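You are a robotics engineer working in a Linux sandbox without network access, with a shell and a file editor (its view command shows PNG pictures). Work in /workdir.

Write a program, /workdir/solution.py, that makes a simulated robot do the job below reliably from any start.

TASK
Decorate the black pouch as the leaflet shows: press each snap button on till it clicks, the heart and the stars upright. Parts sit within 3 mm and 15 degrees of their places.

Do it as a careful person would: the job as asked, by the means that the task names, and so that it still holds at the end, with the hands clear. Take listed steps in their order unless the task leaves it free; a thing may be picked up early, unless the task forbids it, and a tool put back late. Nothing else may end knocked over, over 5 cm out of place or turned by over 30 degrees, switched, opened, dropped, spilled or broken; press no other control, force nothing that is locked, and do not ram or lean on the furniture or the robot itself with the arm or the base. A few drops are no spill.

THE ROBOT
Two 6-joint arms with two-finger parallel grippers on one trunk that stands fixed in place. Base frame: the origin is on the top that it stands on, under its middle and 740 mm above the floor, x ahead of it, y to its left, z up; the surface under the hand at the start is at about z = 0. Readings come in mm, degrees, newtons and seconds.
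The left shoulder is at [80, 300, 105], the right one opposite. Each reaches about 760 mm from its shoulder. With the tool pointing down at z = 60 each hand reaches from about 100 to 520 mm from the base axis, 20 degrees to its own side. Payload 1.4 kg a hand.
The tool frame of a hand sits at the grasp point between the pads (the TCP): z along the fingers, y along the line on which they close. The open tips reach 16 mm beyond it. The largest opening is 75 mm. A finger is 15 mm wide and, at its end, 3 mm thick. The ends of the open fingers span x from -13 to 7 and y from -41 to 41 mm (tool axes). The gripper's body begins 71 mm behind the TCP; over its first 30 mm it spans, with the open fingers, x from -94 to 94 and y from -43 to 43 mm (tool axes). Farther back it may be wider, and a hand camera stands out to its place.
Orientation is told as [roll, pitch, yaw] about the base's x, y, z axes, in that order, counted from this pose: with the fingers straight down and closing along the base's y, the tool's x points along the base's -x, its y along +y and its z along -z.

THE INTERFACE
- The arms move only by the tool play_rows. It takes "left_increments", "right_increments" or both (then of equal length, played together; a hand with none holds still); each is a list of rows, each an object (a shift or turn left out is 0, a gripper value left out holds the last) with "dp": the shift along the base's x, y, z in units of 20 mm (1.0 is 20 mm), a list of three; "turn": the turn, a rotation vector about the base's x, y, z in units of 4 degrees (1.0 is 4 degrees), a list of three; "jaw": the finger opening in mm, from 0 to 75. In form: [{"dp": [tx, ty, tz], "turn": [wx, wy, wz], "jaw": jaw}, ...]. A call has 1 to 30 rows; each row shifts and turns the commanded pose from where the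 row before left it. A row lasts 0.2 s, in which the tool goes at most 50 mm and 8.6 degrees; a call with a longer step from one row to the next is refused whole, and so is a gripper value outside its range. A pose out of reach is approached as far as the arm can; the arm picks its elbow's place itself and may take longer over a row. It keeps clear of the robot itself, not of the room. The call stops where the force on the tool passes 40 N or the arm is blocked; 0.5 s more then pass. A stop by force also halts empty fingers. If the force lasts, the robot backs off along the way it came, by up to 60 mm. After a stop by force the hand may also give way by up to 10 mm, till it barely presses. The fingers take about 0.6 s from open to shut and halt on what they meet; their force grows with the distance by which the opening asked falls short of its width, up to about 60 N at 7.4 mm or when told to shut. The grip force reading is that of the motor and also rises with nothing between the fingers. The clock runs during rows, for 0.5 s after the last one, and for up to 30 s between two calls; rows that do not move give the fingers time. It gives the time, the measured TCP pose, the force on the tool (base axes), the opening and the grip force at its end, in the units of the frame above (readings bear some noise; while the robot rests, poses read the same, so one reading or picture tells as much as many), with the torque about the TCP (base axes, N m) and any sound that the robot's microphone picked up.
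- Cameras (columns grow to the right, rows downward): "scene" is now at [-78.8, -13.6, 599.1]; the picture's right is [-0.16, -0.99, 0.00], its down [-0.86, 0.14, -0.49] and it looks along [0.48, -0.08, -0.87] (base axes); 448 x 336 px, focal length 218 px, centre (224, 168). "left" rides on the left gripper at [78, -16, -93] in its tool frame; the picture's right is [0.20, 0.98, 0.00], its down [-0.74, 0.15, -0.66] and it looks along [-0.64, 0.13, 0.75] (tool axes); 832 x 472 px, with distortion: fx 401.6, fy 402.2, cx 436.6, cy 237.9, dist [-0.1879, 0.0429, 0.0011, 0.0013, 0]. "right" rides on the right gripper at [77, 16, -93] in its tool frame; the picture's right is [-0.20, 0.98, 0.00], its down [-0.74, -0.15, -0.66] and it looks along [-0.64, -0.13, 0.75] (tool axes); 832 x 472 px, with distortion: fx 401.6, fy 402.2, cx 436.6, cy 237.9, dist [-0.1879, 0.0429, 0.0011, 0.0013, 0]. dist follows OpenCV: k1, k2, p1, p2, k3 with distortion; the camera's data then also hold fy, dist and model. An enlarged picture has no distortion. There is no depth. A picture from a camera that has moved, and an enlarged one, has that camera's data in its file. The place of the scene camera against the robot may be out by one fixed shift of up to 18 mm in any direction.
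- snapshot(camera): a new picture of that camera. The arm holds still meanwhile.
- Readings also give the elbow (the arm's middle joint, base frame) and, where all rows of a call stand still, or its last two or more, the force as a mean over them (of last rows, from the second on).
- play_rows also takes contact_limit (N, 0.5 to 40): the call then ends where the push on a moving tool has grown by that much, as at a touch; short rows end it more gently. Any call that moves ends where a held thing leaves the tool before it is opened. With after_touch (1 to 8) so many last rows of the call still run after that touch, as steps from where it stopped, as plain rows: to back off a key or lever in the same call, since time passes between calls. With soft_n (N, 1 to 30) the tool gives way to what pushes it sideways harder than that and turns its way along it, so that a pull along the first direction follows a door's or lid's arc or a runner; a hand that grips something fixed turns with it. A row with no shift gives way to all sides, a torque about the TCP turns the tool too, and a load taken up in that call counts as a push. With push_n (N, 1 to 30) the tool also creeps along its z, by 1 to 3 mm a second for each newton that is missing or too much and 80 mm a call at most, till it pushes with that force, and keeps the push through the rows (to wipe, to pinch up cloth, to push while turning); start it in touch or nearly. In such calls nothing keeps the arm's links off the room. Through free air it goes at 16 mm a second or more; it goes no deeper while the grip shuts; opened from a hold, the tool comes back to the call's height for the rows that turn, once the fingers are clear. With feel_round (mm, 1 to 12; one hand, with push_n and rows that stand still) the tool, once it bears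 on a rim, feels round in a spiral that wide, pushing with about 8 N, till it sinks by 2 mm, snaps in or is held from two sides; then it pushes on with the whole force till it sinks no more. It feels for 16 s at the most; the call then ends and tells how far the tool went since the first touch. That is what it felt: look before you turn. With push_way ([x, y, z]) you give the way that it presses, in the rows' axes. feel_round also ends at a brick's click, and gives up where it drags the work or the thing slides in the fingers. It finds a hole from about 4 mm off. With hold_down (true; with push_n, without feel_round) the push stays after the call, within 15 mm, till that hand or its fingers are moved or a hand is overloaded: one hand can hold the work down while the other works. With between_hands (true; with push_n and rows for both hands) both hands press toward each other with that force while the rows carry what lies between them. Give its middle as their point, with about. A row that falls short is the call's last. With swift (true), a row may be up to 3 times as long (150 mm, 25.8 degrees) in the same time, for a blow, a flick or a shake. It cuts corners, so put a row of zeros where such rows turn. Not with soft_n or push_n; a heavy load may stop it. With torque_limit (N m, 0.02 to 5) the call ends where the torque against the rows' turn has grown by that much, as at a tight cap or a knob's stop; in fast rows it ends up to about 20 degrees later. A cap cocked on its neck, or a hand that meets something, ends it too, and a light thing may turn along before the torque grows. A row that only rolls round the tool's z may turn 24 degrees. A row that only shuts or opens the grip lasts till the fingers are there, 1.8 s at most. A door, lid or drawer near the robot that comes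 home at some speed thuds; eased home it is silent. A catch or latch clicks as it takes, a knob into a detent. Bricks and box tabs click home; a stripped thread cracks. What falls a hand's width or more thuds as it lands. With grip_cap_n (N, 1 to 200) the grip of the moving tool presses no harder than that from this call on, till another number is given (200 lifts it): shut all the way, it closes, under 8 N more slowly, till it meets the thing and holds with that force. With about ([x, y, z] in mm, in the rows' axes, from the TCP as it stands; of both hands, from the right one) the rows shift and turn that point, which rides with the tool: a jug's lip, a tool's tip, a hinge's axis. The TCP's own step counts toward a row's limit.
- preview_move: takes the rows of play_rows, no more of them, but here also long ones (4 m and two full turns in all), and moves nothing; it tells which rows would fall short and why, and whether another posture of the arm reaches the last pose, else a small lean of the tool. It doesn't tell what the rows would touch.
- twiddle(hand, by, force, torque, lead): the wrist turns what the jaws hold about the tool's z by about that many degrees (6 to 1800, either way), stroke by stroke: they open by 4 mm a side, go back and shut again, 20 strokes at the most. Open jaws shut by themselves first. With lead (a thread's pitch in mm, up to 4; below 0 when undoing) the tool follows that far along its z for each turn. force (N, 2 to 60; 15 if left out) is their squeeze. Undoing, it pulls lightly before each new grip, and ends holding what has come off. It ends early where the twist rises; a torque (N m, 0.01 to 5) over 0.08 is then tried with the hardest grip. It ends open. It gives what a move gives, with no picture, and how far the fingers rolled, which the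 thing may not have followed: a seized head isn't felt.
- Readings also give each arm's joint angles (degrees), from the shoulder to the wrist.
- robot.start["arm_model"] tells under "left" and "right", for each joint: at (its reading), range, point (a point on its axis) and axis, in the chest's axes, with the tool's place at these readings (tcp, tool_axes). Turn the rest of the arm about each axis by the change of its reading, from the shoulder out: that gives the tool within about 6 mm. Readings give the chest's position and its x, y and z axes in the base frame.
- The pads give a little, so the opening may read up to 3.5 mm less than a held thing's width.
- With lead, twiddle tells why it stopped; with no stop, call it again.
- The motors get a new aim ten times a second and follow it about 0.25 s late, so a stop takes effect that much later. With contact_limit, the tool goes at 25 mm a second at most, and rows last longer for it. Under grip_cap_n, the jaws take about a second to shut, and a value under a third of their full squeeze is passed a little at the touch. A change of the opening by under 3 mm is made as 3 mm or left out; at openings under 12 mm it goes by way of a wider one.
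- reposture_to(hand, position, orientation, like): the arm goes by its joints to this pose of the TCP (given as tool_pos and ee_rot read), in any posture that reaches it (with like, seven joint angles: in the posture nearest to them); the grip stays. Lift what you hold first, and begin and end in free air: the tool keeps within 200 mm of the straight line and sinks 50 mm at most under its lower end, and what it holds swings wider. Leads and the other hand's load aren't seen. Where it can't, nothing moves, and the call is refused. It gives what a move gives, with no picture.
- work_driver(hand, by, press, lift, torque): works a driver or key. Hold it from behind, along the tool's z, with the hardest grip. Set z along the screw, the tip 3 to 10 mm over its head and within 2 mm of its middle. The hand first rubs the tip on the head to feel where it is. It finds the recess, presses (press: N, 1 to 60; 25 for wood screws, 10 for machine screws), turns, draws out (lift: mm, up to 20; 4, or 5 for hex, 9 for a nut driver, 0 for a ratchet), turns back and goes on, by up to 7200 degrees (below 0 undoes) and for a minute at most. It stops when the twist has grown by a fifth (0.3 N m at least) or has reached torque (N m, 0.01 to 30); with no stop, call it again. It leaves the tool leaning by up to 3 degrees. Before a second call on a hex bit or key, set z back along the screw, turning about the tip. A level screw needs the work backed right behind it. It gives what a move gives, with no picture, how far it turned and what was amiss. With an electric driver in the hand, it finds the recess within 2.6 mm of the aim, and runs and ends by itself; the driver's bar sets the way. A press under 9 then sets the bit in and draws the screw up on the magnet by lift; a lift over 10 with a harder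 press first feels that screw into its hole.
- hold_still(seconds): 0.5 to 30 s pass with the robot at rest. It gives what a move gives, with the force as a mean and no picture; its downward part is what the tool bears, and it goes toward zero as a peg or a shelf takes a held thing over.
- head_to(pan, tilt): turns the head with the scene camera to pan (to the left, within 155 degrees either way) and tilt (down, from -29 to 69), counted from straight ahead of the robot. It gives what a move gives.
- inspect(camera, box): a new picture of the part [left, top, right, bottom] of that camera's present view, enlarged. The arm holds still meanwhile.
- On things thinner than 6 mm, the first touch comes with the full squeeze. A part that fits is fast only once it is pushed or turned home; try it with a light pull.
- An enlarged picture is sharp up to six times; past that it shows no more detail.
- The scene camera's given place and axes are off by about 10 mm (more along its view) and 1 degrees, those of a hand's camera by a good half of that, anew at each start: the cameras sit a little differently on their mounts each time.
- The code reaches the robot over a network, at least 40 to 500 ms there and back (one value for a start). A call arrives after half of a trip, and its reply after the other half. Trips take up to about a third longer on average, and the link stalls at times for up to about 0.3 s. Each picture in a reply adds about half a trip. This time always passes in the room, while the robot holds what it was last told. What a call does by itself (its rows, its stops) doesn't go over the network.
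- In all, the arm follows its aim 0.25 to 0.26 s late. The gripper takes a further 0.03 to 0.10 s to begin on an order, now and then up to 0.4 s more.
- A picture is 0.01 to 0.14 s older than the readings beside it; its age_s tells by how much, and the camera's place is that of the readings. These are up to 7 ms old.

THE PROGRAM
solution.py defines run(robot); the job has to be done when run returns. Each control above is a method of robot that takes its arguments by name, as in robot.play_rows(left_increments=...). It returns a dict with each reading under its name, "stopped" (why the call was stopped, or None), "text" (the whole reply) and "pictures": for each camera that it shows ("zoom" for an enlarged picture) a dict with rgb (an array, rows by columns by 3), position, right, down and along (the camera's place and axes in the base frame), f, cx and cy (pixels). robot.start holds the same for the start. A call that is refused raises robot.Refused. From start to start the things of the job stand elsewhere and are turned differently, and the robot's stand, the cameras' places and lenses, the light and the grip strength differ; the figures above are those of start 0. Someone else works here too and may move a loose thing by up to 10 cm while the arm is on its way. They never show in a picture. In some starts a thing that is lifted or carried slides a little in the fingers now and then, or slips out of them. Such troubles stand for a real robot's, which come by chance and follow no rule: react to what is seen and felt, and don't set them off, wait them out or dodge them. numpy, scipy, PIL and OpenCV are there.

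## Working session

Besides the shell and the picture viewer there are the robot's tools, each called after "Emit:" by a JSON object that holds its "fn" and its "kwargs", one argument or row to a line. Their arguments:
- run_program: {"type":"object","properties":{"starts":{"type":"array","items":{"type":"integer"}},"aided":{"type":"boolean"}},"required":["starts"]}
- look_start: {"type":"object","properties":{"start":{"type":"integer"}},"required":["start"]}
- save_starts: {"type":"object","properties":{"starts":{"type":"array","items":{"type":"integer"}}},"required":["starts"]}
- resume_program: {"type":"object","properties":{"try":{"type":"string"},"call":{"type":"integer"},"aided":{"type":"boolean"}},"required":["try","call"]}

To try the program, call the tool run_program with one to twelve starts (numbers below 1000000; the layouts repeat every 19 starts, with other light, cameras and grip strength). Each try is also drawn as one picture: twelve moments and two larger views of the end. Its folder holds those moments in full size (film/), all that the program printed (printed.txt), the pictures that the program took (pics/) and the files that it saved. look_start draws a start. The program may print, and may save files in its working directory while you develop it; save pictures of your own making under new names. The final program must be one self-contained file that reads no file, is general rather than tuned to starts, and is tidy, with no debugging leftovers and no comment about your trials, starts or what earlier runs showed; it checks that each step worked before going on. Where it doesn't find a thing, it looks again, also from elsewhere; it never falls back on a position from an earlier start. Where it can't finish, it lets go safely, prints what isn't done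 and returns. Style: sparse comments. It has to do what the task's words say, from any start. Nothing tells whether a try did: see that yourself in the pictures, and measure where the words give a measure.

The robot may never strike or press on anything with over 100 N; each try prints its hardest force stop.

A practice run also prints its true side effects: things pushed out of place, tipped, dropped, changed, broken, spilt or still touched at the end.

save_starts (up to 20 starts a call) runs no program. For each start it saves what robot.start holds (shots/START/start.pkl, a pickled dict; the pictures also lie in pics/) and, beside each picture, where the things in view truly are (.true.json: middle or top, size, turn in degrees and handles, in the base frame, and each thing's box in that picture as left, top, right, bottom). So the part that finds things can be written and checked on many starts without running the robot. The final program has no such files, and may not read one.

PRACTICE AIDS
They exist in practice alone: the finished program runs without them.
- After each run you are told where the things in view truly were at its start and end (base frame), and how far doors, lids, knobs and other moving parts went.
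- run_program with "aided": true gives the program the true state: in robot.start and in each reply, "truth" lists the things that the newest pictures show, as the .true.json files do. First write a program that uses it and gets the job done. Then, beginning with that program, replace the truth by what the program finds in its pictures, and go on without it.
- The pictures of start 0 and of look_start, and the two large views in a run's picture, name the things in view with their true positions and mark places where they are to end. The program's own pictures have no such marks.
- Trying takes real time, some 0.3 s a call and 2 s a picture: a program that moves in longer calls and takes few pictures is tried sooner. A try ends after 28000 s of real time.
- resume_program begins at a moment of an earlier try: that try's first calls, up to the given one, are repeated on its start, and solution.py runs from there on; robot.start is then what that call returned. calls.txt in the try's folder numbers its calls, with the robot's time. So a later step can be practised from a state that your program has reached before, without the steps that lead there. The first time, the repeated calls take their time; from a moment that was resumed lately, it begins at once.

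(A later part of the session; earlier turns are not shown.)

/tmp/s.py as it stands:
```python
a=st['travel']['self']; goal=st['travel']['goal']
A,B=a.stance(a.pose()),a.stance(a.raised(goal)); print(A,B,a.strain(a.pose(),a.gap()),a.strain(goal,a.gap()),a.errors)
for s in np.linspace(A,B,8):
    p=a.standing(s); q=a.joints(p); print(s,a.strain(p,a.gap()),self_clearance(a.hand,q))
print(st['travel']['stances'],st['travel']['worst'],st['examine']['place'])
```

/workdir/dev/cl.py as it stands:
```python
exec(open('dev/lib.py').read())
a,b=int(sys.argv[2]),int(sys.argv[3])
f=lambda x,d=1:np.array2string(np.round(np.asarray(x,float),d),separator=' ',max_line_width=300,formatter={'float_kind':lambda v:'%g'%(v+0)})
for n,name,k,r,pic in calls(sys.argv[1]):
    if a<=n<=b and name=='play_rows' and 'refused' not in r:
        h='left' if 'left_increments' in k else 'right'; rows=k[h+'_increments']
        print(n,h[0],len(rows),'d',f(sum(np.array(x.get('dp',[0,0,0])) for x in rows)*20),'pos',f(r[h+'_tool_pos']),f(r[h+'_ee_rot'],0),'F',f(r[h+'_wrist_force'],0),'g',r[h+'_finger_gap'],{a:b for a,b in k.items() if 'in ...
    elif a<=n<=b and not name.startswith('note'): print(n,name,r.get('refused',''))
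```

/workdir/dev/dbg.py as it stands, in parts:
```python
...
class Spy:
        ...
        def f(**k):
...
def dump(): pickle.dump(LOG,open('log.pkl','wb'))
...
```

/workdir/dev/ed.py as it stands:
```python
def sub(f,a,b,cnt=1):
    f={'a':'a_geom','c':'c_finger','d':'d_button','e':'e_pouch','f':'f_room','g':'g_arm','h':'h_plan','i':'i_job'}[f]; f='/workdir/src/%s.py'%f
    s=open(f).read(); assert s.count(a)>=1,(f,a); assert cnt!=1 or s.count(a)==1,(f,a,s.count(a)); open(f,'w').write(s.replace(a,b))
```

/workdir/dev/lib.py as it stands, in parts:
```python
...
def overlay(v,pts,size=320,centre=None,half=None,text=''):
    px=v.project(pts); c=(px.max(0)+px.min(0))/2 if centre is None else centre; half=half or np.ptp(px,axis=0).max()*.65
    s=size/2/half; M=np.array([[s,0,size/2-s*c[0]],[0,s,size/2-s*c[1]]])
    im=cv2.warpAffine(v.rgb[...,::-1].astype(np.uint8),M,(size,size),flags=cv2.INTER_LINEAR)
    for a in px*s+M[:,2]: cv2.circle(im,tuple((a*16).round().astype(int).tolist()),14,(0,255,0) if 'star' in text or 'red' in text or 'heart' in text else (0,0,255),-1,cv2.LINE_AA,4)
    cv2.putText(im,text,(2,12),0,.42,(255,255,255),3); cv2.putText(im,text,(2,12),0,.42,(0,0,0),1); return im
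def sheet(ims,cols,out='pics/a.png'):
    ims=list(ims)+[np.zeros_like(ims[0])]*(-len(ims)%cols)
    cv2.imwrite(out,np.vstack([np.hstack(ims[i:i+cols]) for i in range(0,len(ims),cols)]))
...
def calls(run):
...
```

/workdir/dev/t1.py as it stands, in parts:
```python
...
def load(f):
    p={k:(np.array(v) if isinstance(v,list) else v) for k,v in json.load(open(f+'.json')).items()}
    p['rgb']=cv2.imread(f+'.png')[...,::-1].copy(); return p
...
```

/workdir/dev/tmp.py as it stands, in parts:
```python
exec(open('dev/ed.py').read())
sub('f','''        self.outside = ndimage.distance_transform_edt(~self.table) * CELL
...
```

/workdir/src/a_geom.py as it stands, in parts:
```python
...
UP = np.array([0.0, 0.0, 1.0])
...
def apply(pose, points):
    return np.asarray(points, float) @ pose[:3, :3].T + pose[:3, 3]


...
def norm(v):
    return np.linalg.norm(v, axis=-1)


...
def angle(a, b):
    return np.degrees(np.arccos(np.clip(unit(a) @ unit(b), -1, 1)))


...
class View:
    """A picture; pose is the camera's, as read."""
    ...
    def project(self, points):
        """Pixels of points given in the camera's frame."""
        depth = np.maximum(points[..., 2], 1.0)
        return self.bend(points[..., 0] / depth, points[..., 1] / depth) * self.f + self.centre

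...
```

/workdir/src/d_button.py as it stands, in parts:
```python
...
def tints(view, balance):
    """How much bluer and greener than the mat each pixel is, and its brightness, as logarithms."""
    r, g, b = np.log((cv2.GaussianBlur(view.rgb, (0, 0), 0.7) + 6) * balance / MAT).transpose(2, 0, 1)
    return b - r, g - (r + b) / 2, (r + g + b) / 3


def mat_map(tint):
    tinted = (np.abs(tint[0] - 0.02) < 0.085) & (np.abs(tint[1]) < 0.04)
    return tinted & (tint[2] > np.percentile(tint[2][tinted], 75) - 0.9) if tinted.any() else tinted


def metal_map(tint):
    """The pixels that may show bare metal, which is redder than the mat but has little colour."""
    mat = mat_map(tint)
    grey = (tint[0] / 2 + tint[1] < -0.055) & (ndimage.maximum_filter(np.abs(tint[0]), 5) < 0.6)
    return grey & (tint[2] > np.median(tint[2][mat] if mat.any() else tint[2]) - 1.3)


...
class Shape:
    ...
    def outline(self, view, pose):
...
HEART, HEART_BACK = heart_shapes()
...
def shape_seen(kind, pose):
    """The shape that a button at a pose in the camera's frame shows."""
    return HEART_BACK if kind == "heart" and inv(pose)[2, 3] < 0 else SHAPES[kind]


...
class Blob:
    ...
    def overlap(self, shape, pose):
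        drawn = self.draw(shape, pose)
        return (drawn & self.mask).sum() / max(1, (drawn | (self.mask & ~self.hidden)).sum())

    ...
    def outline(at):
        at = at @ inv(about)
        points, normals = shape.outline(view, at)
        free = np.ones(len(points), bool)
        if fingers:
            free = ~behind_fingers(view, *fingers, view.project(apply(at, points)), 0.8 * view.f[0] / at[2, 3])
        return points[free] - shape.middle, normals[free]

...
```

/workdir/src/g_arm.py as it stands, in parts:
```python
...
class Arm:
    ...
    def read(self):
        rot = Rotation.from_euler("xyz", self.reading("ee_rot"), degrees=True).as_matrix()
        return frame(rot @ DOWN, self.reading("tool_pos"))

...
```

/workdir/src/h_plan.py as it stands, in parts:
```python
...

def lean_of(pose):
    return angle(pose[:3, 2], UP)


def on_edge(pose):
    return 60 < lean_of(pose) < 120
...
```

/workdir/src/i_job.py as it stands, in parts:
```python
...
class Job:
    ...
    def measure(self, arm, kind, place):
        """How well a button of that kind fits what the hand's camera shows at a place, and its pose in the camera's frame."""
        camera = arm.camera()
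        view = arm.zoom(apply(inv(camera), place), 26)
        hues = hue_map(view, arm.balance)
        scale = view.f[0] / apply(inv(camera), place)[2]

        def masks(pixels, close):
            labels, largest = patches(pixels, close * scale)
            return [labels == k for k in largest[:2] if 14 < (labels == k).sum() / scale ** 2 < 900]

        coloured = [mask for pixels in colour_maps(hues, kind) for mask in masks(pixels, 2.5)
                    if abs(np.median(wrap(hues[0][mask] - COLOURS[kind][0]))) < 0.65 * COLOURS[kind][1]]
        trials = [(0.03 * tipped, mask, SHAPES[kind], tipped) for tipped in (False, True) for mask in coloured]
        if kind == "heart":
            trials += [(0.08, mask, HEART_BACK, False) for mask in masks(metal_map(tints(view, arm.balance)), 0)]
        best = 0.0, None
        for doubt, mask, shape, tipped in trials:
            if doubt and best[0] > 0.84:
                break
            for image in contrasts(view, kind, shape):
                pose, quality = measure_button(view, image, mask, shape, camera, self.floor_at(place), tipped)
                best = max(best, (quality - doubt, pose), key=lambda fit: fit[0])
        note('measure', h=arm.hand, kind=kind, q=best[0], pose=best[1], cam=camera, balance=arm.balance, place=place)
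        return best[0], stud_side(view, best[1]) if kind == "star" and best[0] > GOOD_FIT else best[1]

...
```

View /workdir/pics/a.png

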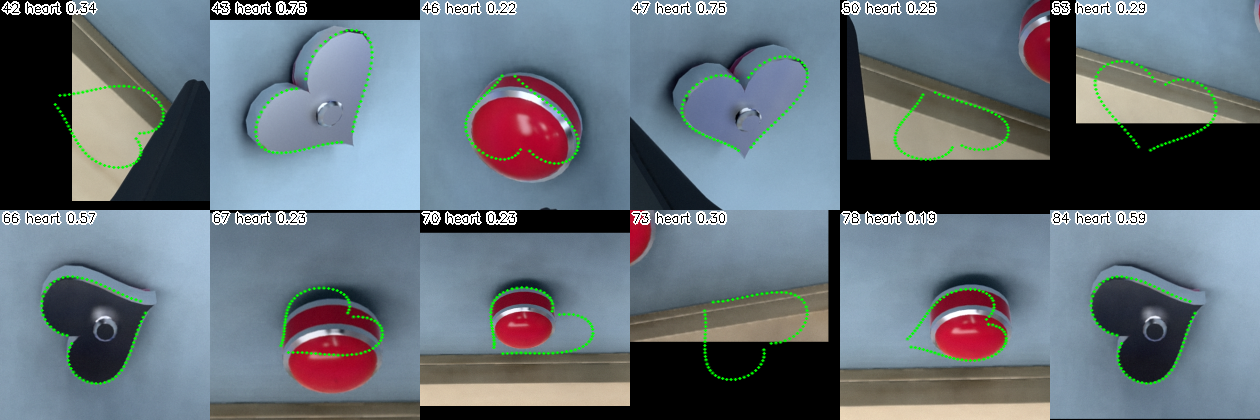

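```bash
cd /workdir; sed -n 75,303p src/d_button.py; cat dev/show.py
```

```text
class Shape:
    """layers holds (rings, coloured) from the stud up."""

    def __init__(self, layers, period, rim):
        self.layers, self.period = layers, period
        stud = rings(circle(8), [(2.8, 0)])[0]
        self.hull = np.concatenate([stud, *rings(rim, [(1, STUD)]), *(s.reshape(-1, 3) for s, _ in layers)])
        self.middle = np.array([0, 0, 8.0])

    def draw(self, view, pose, low, scale, size):
        canvas = np.zeros((size, size), np.uint8)
        for stack, coloured in self.layers[::1 if inv(pose)[2, 3] > 8 else -1]:
            pixels = np.clip((view.project(apply(pose, stack)) - low) * scale * 16, -3e4, 3e4).astype(np.int32)
            if self.period == 0:
                cv2.fillConvexPoly(canvas, cv2.convexHull(pixels.reshape(-1, 2)), coloured, shift=4)
                continue
            for t in np.linspace(0, 1, 9):
                cv2.fillPoly(canvas, [(pixels[0] * (1 - t) + pixels[-1] * t).astype(np.int32)], coloured, shift=4)
        return canvas

    def outline(self, view, pose):
        stack, eye = self.layers[-1][0], inv(pose)[:3, 3]
        points, normals = stack_outline(view, pose, stack)
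        if self.period:
            keep = self.smooth
            if self is STAR:
                # Gold seen at a grazing angle mirrors the dark.
                facing = (ring_axes(stack[0])[1] * unit(eye - points)).sum(1)
                keep = keep & ((facing < 0) | (facing > 0.3))
            points, normals = points[keep], normals[keep]
            if self is STAR and abs(unit(eye - self.middle)[2]) < 0.5:
                ridges = rings(stack[0, ::16], [(0.97, z) for z in np.linspace(5, 12, 8)]).reshape(-1, 3)
                points, normals = np.r_[points, ridges], np.r_[normals, picture_normals(view, pose, ridges, UP, ridges * [1, 1, 0])]
            scale = 3 * pose[2, 3] / view.f[0]
            low = view.project(apply(pose, self.middle)) - 72 / scale
            beside = (view.project(apply(pose, points)) - low) * scale + 2.5 * normals
            keep = view.sample(self.draw(view, pose, low, scale, 144), beside[None])[0] == 0
            return points[keep], normals[keep]
        if eye[2] < 0.2 * norm(eye):
            points, normals = points[:0], normals[:0]
        for ring, way in zip(self.layers[1][0], (-1, 1)):
            along, out = ring_axes(ring)
            near = (out * unit(eye - ring)).sum(1) > 0.2
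            if near.any():
                points = np.r_[points, ring[near]]
                normals = np.r_[normals, picture_normals(view, pose, ring[near], along[near], way * UP)]
        return points, normals


def round_shape(band=(5.35, 10.35), dome=(8.92, 11.45, 4.47)):
    radius, centre, height = dome
    cap = [(radius * np.cos(a), centre + height * np.sin(a)) for a in np.linspace(0.135, 1.35, 10)]
    ring = circle(64)
    return Shape([(rings(ring, [(10, STUD), (10, band[0])]), 0), (rings(ring, [(10.05, band[0]), (10.05, band[1])]), 1),
                  (rings(ring, [(10, band[1]), (10, centre)]), 0), (rings(ring, cap), 1)], 0, ring * 10)


def star_shape(outer=14.15, inner=6.8, levels=((1, 3.95), (1, 12.05), (0.96, 13.2))):
    corners = circle(10) @ rz(90).T * np.tile([outer, inner], 5)[:, None]
    t = np.arange(8)[:, None] / 8
    ring = np.concatenate([a + t * (b - a) for a, b in zip(corners, np.roll(corners, -1, 0))])
    shape = Shape([(rings(ring, levels), 1)], 72, ring)
    shape.smooth = np.arange(80) % 8 > 0
    return shape


def heart_ring(width, height, lift):
    t = np.linspace(0, 2 * np.pi, 2000)
    curve = np.c_[-width * np.sin(t) ** 3, height * (13 * np.cos(t) - 5 * np.cos(2 * t) - 2 * np.cos(3 * t) - np.cos(4 * t)) / 16]
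    length = np.r_[0, np.cumsum(norm(np.diff(curve, axis=0)))]
    at = np.arange(80) * length[-1] / 80
    return np.c_[np.interp(at, length, curve[:, 0]), np.interp(at, length, curve[:, 1]) + lift, np.zeros(80)]


def heart_shapes():
    """The heart as its pink face shows it, and as its metal back does."""
    body, face = heart_ring(13.6, 13.6, 2.1), heart_ring(12.95, 12.75, 2.5)
    shapes = (Shape([(rings(body, [(1, STUD), (1, 11.0)]), 0), (rings(face, [(1, 10.5), (0.91, 13.5)]), 1)], 360, body),
              Shape([(rings(body, [(1, STUD), (1, STUD + 0.3)]), 1)], 360, body))
    for shape in shapes:
        shape.smooth = np.abs(wrap(np.arange(80), 40)) > 2
    return shapes


ROUND, STAR = round_shape(), star_shape()
HEART, HEART_BACK = heart_shapes()
SHAPES = {**dict.fromkeys(COLOURS, ROUND), "star": STAR, "heart": HEART}


def shape_seen(kind, pose):
    """The shape that a button at a pose in the camera's frame shows."""
    return HEART_BACK if kind == "heart" and inv(pose)[2, 3] < 0 else SHAPES[kind]


def contrasts(view, kind, shape):
    """Images in which a shape may stand out from what is round it."""
    return [chroma_map(view, kind)] + [sign * cv2.GaussianBlur(view.grey, (0, 0), 0.8) for sign in (1, -1) if shape is HEART_BACK]


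def stud_side(view, pose, known=False):
    """A star has the same outline from both sides; gives its pose with the stud where the picture shows it.
    A known pose is turned over only by a plain view."""
    def colours(at, points):
        return np.log(view.sample(view.rgb, view.project(apply(at, points))[None])[0] + 12)

    stud = rings(circle(16), [(r, z) for r in (0.8, 1.6, 2.4) for z in (0.5, 1.5, 2.5)]).reshape(-1, 3)
    facing = unit(inv(pose)[:3, 3] - STAR.middle)[2]
    both = pose, pose @ frame(ry(180), (0, 0, 17.15))
    near, far = both if facing < 0 else both[::-1]
    middle, face = (np.median(colours(near, points) @ [1, 0, -1]) for points in (stud, circle(24) * 5.8 + 4 * UP))
    if face > (0.25 if abs(facing) > 0.35 else 0.5) and abs(facing) > 0.3:
        return near if middle < 0.45 * face else far
    if known:
        return pose
    glint, other = (colours(at, stud).mean(1).std() for at in (near, far))
    return near if glint > (other if abs(facing) < 0.3 else 0.22) else far


def lying_turns(shape, tipped):
    """Ways in which a button may lie on the table."""
    spins = np.arange(0, shape.period or 1, 12)
    if shape is HEART_BACK:
        return [rz(spin) @ rx(180) for spin in spins]
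    if not tipped:
        return [rz(spin) @ rx(-HEART_LEAN * (shape is HEART)) for spin in spins]
    turns = [lean @ rz(spin) for lean in (np.eye(3), rx(180), *(turn(20 * way) for way in circle(10))) for spin in spins]
    turns += [rz(a) @ rx(90) @ rz(spin) for a in range(0, 360, 15) for spin in spins[::6 if shape is STAR else 3]]
    return turns + [rz(a) @ rx(lean) @ rz(spin) for lean in (45, 65, 135) for a in range(0, 360, 30) for spin in spins[::3]]


class Blob:
    """A patch of one colour in a picture, to be compared with a shape."""
    SIZE = 72

    def __init__(self, view, mask, depth):
        self.view = view
        self.middle = np.array([columns.mean(), rows.mean()])
        self.scale = self.SIZE / 54 * depth / view.f[0] / norm(view.rays(self.middle))
        self.low = self.middle - self.SIZE / 2 / self.scale
        self.pixels = grid((35.5, 35.5), (35.5, 35.5), 1, 0)[..., :2] / self.scale + self.low
        self.mask = view.sample(mask.astype(np.float32), self.pixels) > 0.5
        self.hidden = ~view.shows(self.pixels, 0)

    def draw(self, shape, pose):
        return (shape.draw(self.view, pose, self.low, self.scale, self.SIZE) > 0) & ~self.hidden

    def overlap(self, shape, pose):
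        drawn = self.draw(shape, pose)
        return (drawn & self.mask).sum() / max(1, (drawn | (self.mask & ~self.hidden)).sum())

    def centred(self, shape, pose):
        """The pose shifted so that the shape's picture has the blob's middle."""
        rows, columns = np.nonzero(self.draw(shape, pose))
        if len(rows) < 10:
            return pose
        off = np.diff(self.view.rays([np.array([columns.mean(), rows.mean()]) / self.scale + self.low, self.middle]), axis=0)[0]
        return shifted(pose, off * pose[2, 3])


def fit_button(view, image, shape, pose, spread, fingers=None, reaches=(1.5, 1.0, 0.6, 0.5), search=3.0):
    """Fit a shape to a chroma map. fingers is the tool in the camera's frame and its opening."""
    about = frame(None, shape.middle)

    def outline(at):
        at = at @ inv(about)
        points, normals = shape.outline(view, at)
        free = np.ones(len(points), bool)
        if fingers:
            free = ~behind_fingers(view, *fingers, view.project(apply(at, points)), 0.8 * view.f[0] / at[2, 3])
        return points[free] - shape.middle, normals[free]

    pose = pose @ about
    spread = np.r_[spread[:5], spread[5] if shape.period else 0.01]
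    points, normals = outline(pose)
    if len(points) < 12:
        return pose @ inv(about), 0.0
    scale = view.f[0] / pose[2, 3]
    shifts = grid((0, 0), (search, search), 0.4, 0).reshape(-1, 1, 3)
    pixels = view.project(apply(pose, points)) + shifts[..., :2] * scale
    steps = view.sample(image, pixels - 0.6 * scale * normals) - view.sample(image, pixels + 0.6 * scale * normals)
    best = (np.sign(steps) * np.sqrt(np.abs(steps))).mean(1).argmax()
    least = max(4.0, 0.08 * np.percentile(steps[best], 80))
    pose, share = fit_outline(view, image, shifted(pose, shifts[best, 0]), outline, reaches, spread, least)
    return pose @ inv(about), share


def measure_button(view, image, mask, shape, camera, floor=0.0, tipped=False):
    """The pose (in the camera's frame) of the button that a mask shows, and how well it fits, up to 1."""
    place = on_plane(camera, view.rays([columns.mean(), rows.mean()]), floor + 10)
    blob = Blob(view, mask, apply(inv(camera), place)[2])
    guesses = []
    for rot in lying_turns(shape, tipped):
        pose = blob.centred(shape, inv(camera) @ frame(rot, place - rot @ shape.middle))
        guesses.append((blob.overlap(shape, pose), pose))
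    fits = []
    for _, pose in sorted(guesses, key=lambda guess: -guess[0])[:8 if tipped else 5]:
        pose, share = fit_button(view, image, shape, pose, [8, 8, 8, *(3 * [7] if tipped else [2, 2, 6])], reaches=(3, 2, 1.5, 1, 0.6, 0.5), search=1.6)
        fits.append((0.5 * share + 0.5 * blob.overlap(shape, pose), pose))
    quality, pose = max(fits, key=lambda fit: fit[0])
    return pose, quality


def patches(image, close):
    """The labels of a colour map's patches, gaps of close pixels bridged, and the largest ones' labels."""
    solid = image.astype(np.uint8)
    size = 2 * int(close / 2) + 1
    joined = cv2.dilate(solid, cv2.getStructuringElement(cv2.MORPH_ELLIPSE, (size, size)))
    count, labels = cv2.connectedComponents(joined)
    labels *= solid
    areas = np.bincount(labels.ravel(), minlength=count)
    return labels, [k for k in 1 + np.argsort(-areas[1:])[:60] if areas[k] > 5]


def colour_spots(view, camera, image, height):
    """Place, area and breadth (mm, across the line of sight) of each patch, were it at that height."""
    labels, largest = patches(image, 1.5 * view.f[0] / camera[2, 3] + 1)
    boxes = ndimage.find_objects(labels)
    for k in largest:
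        rows, columns = boxes[k - 1]
        pixels = np.argwhere(labels[rows, columns] == k)[:, ::-1] + [columns.start, rows.start]
        rays = view.rays(pixels.mean(0) + [(0, 0), (1, 0), (0, 1)])
        place = on_plane(camera, rays[0], height)
        if norm(place - camera[:3, 3]) < 1300:
            axes = (unit(rays[1:]) - unit(rays[0])) * norm(place - camera[:3, 3])
            yield place, len(pixels) * norm(np.cross(*axes)), 2 * norm((pixels - pixels.mean(0)) @ axes).max()


exec(open('dev/lib.py').read())
ns=[int(a) for a in sys.argv[2].split(',')]; size=int(sys.argv[3]) if len(sys.argv)>3 else 260; ims=[]
for n,name,k,r,pic in calls(sys.argv[1]):
    if n in ns and name in('note:fit','note:measure'):
        v=View(pic); pose=k['pose']
        if pose is None: ims.append(cv2.resize(v.rgb[:,179:653,::-1].astype(np.uint8),(size,size))); continue
        pts,_=shape_seen(k['kind'],pose).outline(v,pose); c=v.project(apply(pose,(0,0,8)))
        ims.append(overlay(v,apply(pose,pts),size,c,24*v.f[0]/pose[2,3],text='%d %s %.2f'%(n,k['kind'],k['q'])))
sheet(ims,min(len(ims),1400//size))
```

```bash
cd /workdir; cat > dev/t74.py <<'E'
exec(open('dev/lib.py').read())
P=[]
for run in sorted(glob.glob('runs/03[04]_*')):
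    truth=None; seen=0
    for n,name,k,r,pic in calls(run):
        for t in r.get('truth') or []:
            if 'heart' in t['name']: truth=t
        if name=='note:measure' and k['kind']=='heart' and truth and 'place' in k:
            d=norm(np.array(truth['centre'][:2])-k['place'][:2])
            P.append(dict(run=run[5:],n=n,pic=pic,k=k,truth=truth,d=d))
near=[p for p in P if p['d']<32 and p['truth']['tilt']>30 and p['truth']['centre'][2]<17]
far=[p for p in P if p['d']>45]
print(len(P),len(near),len(far))
from collections import Counter
print(Counter((p['run'],int(p['truth']['tilt'])) for p in near))
pickle.dump((near,far[::8]),open('dev/hearts.pkl','wb'))
E
python dev/t74.py; python - <<'E'
exec(open('dev/lib.py').read())
last=None
for n,name,k,r,pic in calls('runs/035_start25'):
    for t in r.get('truth') or []:
        if 'pouch' in t['name']:
            c=np.array(t['centre'])
            if last is None or norm(c-last)>1.5: print(n,c,t['yaw'])
            last=c
E
```

```text
376 66 235
Counter({('034_start7', 97): 28, ('034_start3', 180): 11, ('034_start0', 180): 9, ('030_start0', 180): 8, ('034_start1', 180): 4, ('034_start16', 90): 4, ('034_start16', 180): 1, ('034_start9', 90): 1})
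1 [346.  88.   7.] -95.0
206 [354.  87.   7.] -96.0
208 [357.  86.   7.] -96.0
210 [355.  86.   7.] -95.0
```

```bash
cd /workdir; python dev/rep.py runs/035_start25 192 222 | cut -c1-130; python dev/cl.py runs/035_start25 200 216 | cut -c1-140
```

```text
192 shut [-0.4 -0.4 0.3] 18.5
194 fit 0.94 d [-1.9 -0.3 0.6] [0.6 -2.2 0.3] at [-3.9 0 12.3] gap 18.5
199 pouch l 7.9 [356.9 74.9 1 0.2 -0.2 -95.7]
200 fit 1.0 d [-1 0.2 0.7] [-0.6 -2 -0.2] at [-4.2 0.1 12.5] gap 18.5
200 attempt 0.0
204 aimed [0.65 0.19 -1.28]
205 push 14 -1.9 [-10 -2 16] 
206 push 24 -5.1 [-13 0 22] SNAP
207 snapped 3
212 pouch l 9.1 [363.3 74.1 0.6 0.1 -0.3 -95.6]
213 fit 1.0 d [0.8 -0.4 -1.4] [1.1 -0.4 0.7] at [-0.4 1.4 28.1] gap 27.5
213 confirm red [0.3 -0.3 2.6 -0.8 -1.1 0]
217 measure l orange 0.87 ('[196.5 -25.2 5.5]', 0)
217 grasp l 1.2 tilt 9 q [-68 22 100 49 -1 -4]
221 fit 1.0 d [-0.2 -0.5 1.8] [0.3 -2 0] at [2.1 0 33.5] gap 33.3
200 inspect 
201 l 6 d [2.6 -1.5 -16.9] pos [341.1 168.5 40.2] [-2 30 -148] F [0 -1 1] g 18.5    
202 l 1 d [0.3 -0.5 0] pos [340.8 167.8 39.6] [-3 30 -149] F [0 0 -1] g 18.5    
203 l 1 d [0.2 -0.3 0] pos [341.8 167.8 39.9] [-4 30 -150] F [1 -1 0] g 18.5    
204 l 1 d [-0.3 0.4 0] pos [341.5 167.8 39.6] [-3 30 -149] F [0 -1 1] g 18.5    
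205 l 8 d [0 0 0] pos [341.6 168.6 36.3] [-3 32 -150] F [-10 -2 16] g 18.5 {'push_n': 14, 'push_way': [0, 0, -1]}   
206 l 8 d [0 0 0] pos [348 168.1 33] [-2 36 -149] F [-13 0 22] g 18.5 {'push_n': 24, 'push_way': [0, 0, -1]}  snap 
207 l 10 d [0 0 0] pos [349.1 168.2 34] [-2 35 -149] F [-3 -1 5] g 18.5 {'push_n': 1, 'push_way': [0, 0, -1]}   
208 l 2 d [0 0 0] pos [348.6 169.9 33.9] [-2 34 -148] F [-2 1 6] g 27.4    
209 l 2 d [0 0 7.5] pos [348.5 169.2 34] [-2 33 -148] F [2 1 -1] g 27.5    
210 l 3 d [-9.2 -5.7 16.9] pos [333.3 165.4 41.8] [-4 31 -149] F [0 0 0] g 27.5    
211 l 2 d [6 -1.9 9.1] pos [336.9 161.9 48.8] [-2 32 -149] F [1 0 -1] g 27.5    
212 snapshot 
213 inspect 
214 l 3 d [0 0 15.5] pos [337.8 161.6 64.3] [-2 32 -148] F [1 -1 -1] g 27.5    
215 l 16 d [-170.5 -237.9 1.7] pos [169.7 -76.1 70.3] [1 2 -70] F [-2 8 -2] g 74.8    
216 snapshot 
```

```bash
cd /workdir; cat > dev/t75.py <<'E'
note=lambda *a,**k:None
exec(open('dev/lib.py').read())
near,far=pickle.load(open('dev/hearts.pkl','rb'))
class A:
    hand='x'
    def camera(s): return s.p['k']['cam']
    def zoom(s,*a): return View(s.p['pic'])
job=Job.__new__(Job); job.floor_at=lambda p:0.
def one(p):
    a=A(); a.p=p; a.balance=p['k']['balance']
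    return job.measure(a,'heart',p['k']['place'])
sel=[p for p in near if p['run']!='034_start7']+[p for p in near if p['run']=='034_start7'][:10]
if len(sys.argv)>1 and sys.argv[1]=='far': sel=far
from multiprocessing import Pool
with Pool(2) as pool: R=pool.map(one,sel)
ims=[]
for p,(q,pose) in zip(sel,R):
    v=View(p['pic']); txt='%s:%d %.2f>%.2f'%(p['run'][9:],p['n'],p['k']['q'],q)
    if pose is None: ims.append(cv2.resize(v.rgb[:,179:653,::-1].astype(np.uint8),(160,160))); continue
    pts,_=shape_seen('heart',pose).outline(v,pose); c=v.project(apply(pose,(0,0,8)))
    ims.append(overlay(v,apply(pose,pts),160,c,24*v.f[0]/pose[2,3],text=txt+' %d'%lean_of(p['k']['cam']@pose)))
sheet(ims,8); print(np.round([r[0] for r in R],2))
E
time python dev/t75.py
```

```text
[0.89 0.84 0.88 0.78 0.75 0.9  0.89 0.89 0.75 0.75 0.57 0.59 0.35 0.57 0.62 0.64 0.29 0.84 0.25 0.25 0.28 0.81 0.75 0.44 0.86 0.9  0.76 0.69 0.83 0.84 0.39 0.7  0.68 0.46 0.64 0.84 0.35 0.81 0.45
 0.37 0.53 0.78 0.46 0.31 0.51 0.8  0.8  0.8 ]
real	0m18.884s
user	0m35.021s
sys	0m0.453s
```

View /workdir/pics/a.png

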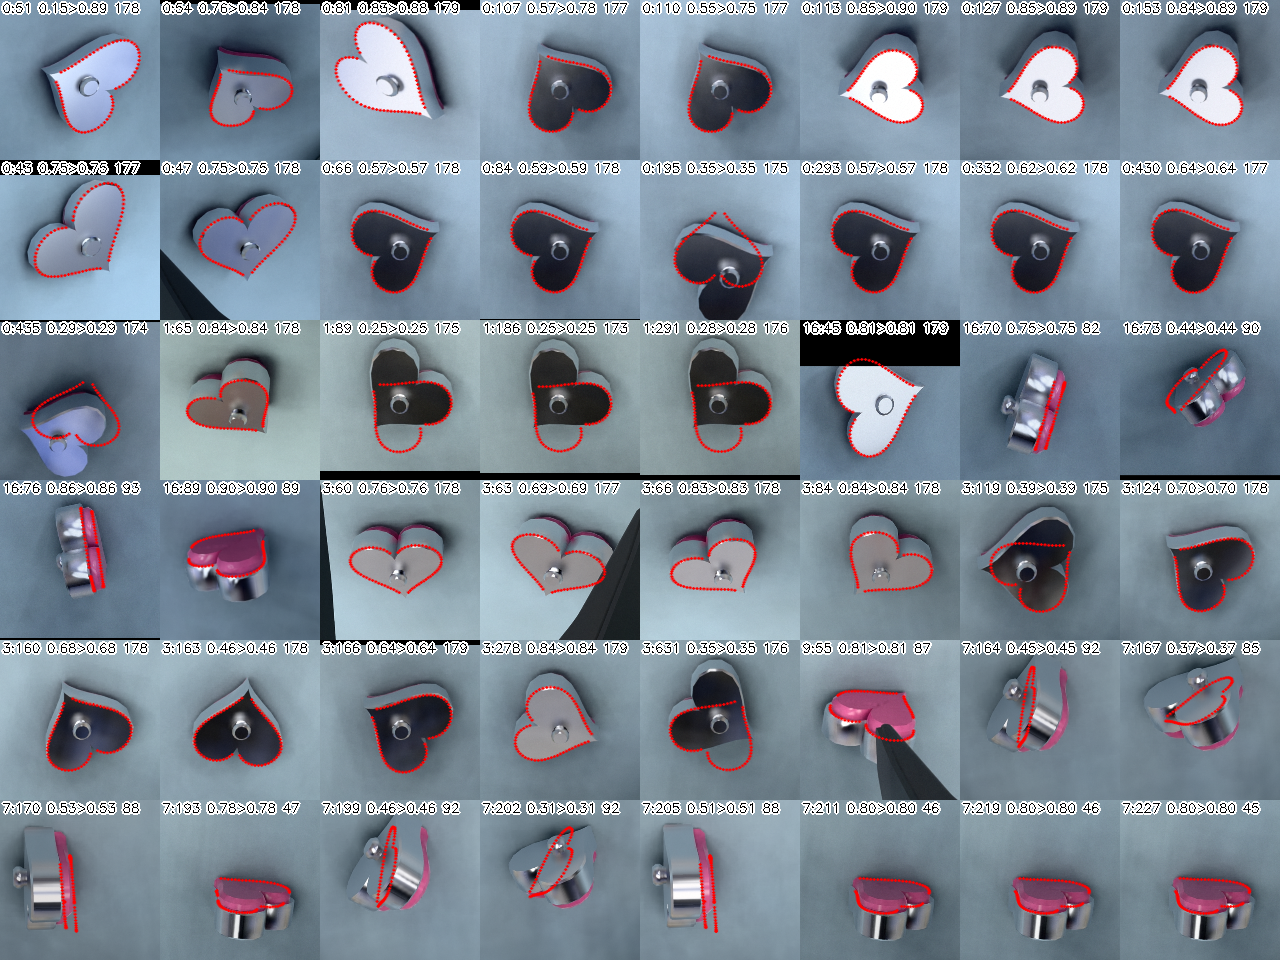

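```bash
cd /workdir; python - <<'E'
exec(open('dev/ed.py').read())
sub('i','''            trials += [(0.08, mask, HEART_BACK, False) for mask in masks(metal_map(tints(view, arm.balance)), 0)]
''','''            tint = tints(view, arm.balance)
            trials += [(0.08, mask, HEART_BACK, False) for pixels in (metal_map(tint), ~mat_map(tint)) for mask in masks(pixels, 0)]
''')
sub('d','''        guesses.append((blob.overlap(shape, pose), pose))
''','''        guesses.append((blob.overlap(shape, pose) - unsteady(camera @ pose), pose))
''')
sub('d','''        fits.append((0.5 * share + 0.5 * blob.overlap(shape, pose), pose))
''','''        fits.append((0.5 * share + 0.5 * blob.overlap(shape, pose) - unsteady(camera @ pose), pose))
''')
sub('d','''class Blob:''','''def unsteady(pose):
    """A doubt about a pose in which a button rests only if it leans on something."""
    return 0.1 * (35 < lean_of(pose) < 72 or 112 < lean_of(pose) < 160)


class Blob:''')
s=open('src/h_plan.py').read(); d='''def lean_of(pose):
    return angle(pose[:3, 2], UP)


'''
assert d in s; open('src/h_plan.py','w').write(s.replace(d,''))
sub('d','def unsteady(pose):',d+'def unsteady(pose):')
E
time python dev/t75.py far;  python dev/t75.py
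```

```text
[0.55 0.51 0.43 0.47 0.5  0.23 0.53 0.55 0.   0.54 0.56 0.59 0.55 0.   0.56 0.53 0.37 0.21 0.56 0.52 0.53 0.52 0.58 0.49 0.52 0.43 0.53 0.47 0.44 0.56]
[0.89 0.84 0.88 0.87 0.86 0.9  0.89 0.89 0.75 0.75 0.86 0.87 0.87 0.85 0.85 0.86 0.65 0.84 0.88 0.88 0.87 0.81 0.75 0.5  0.86 0.91 0.76 0.69 0.83 0.84 0.86 0.88 0.87 0.89 0.87 0.84 0.88 0.81 0.45
 0.37 0.53 0.88 0.46 0.31 0.51 0.88 0.89 0.88]
real	0m11.135s
user	0m20.033s
sys	0m0.423s
```

View /workdir/pics/a.png

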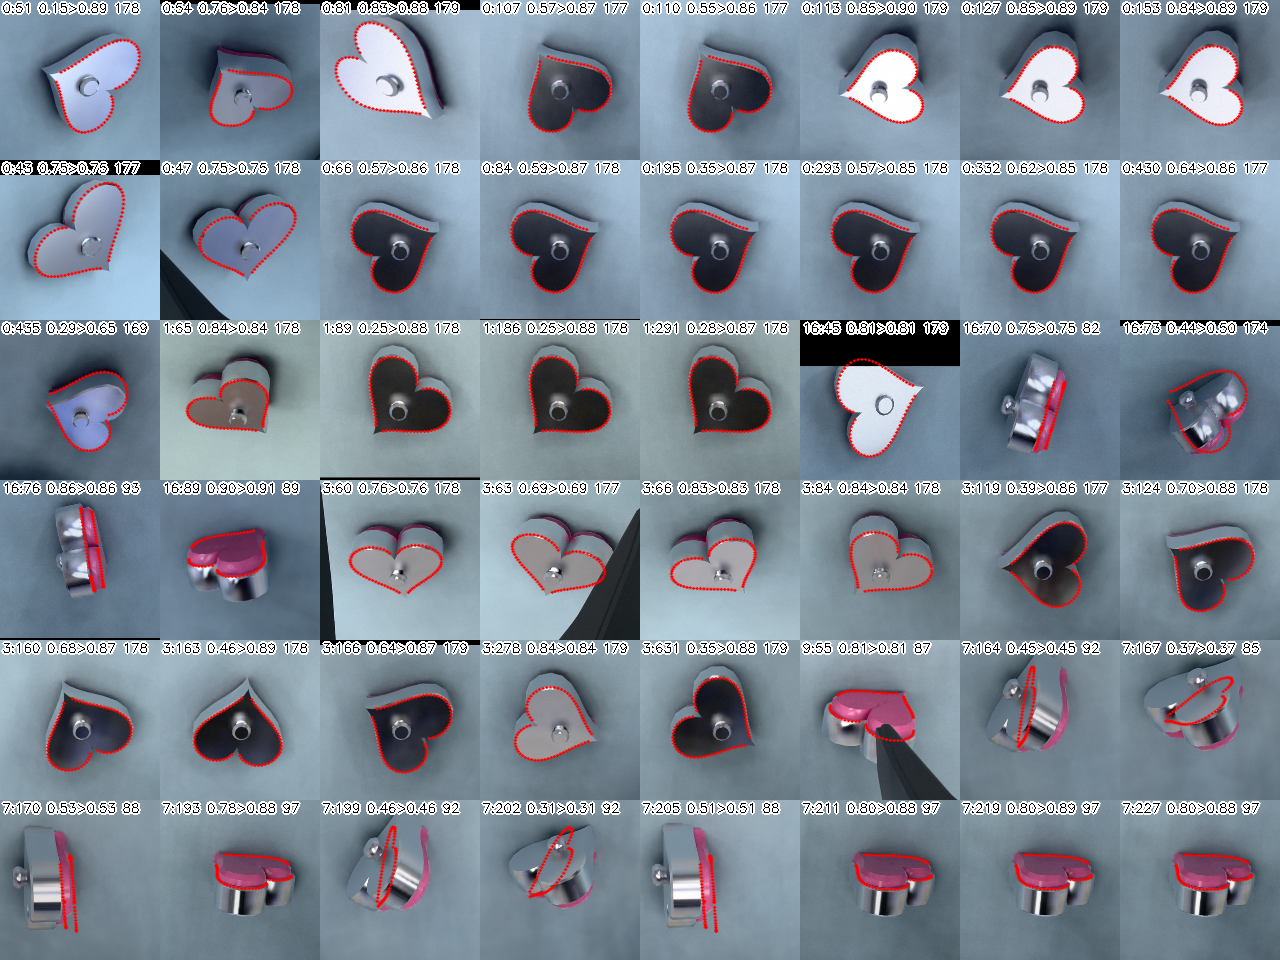

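```bash
cd /workdir; python dev/build.py e12
```

```text
undefined place in top
2230 lines
```

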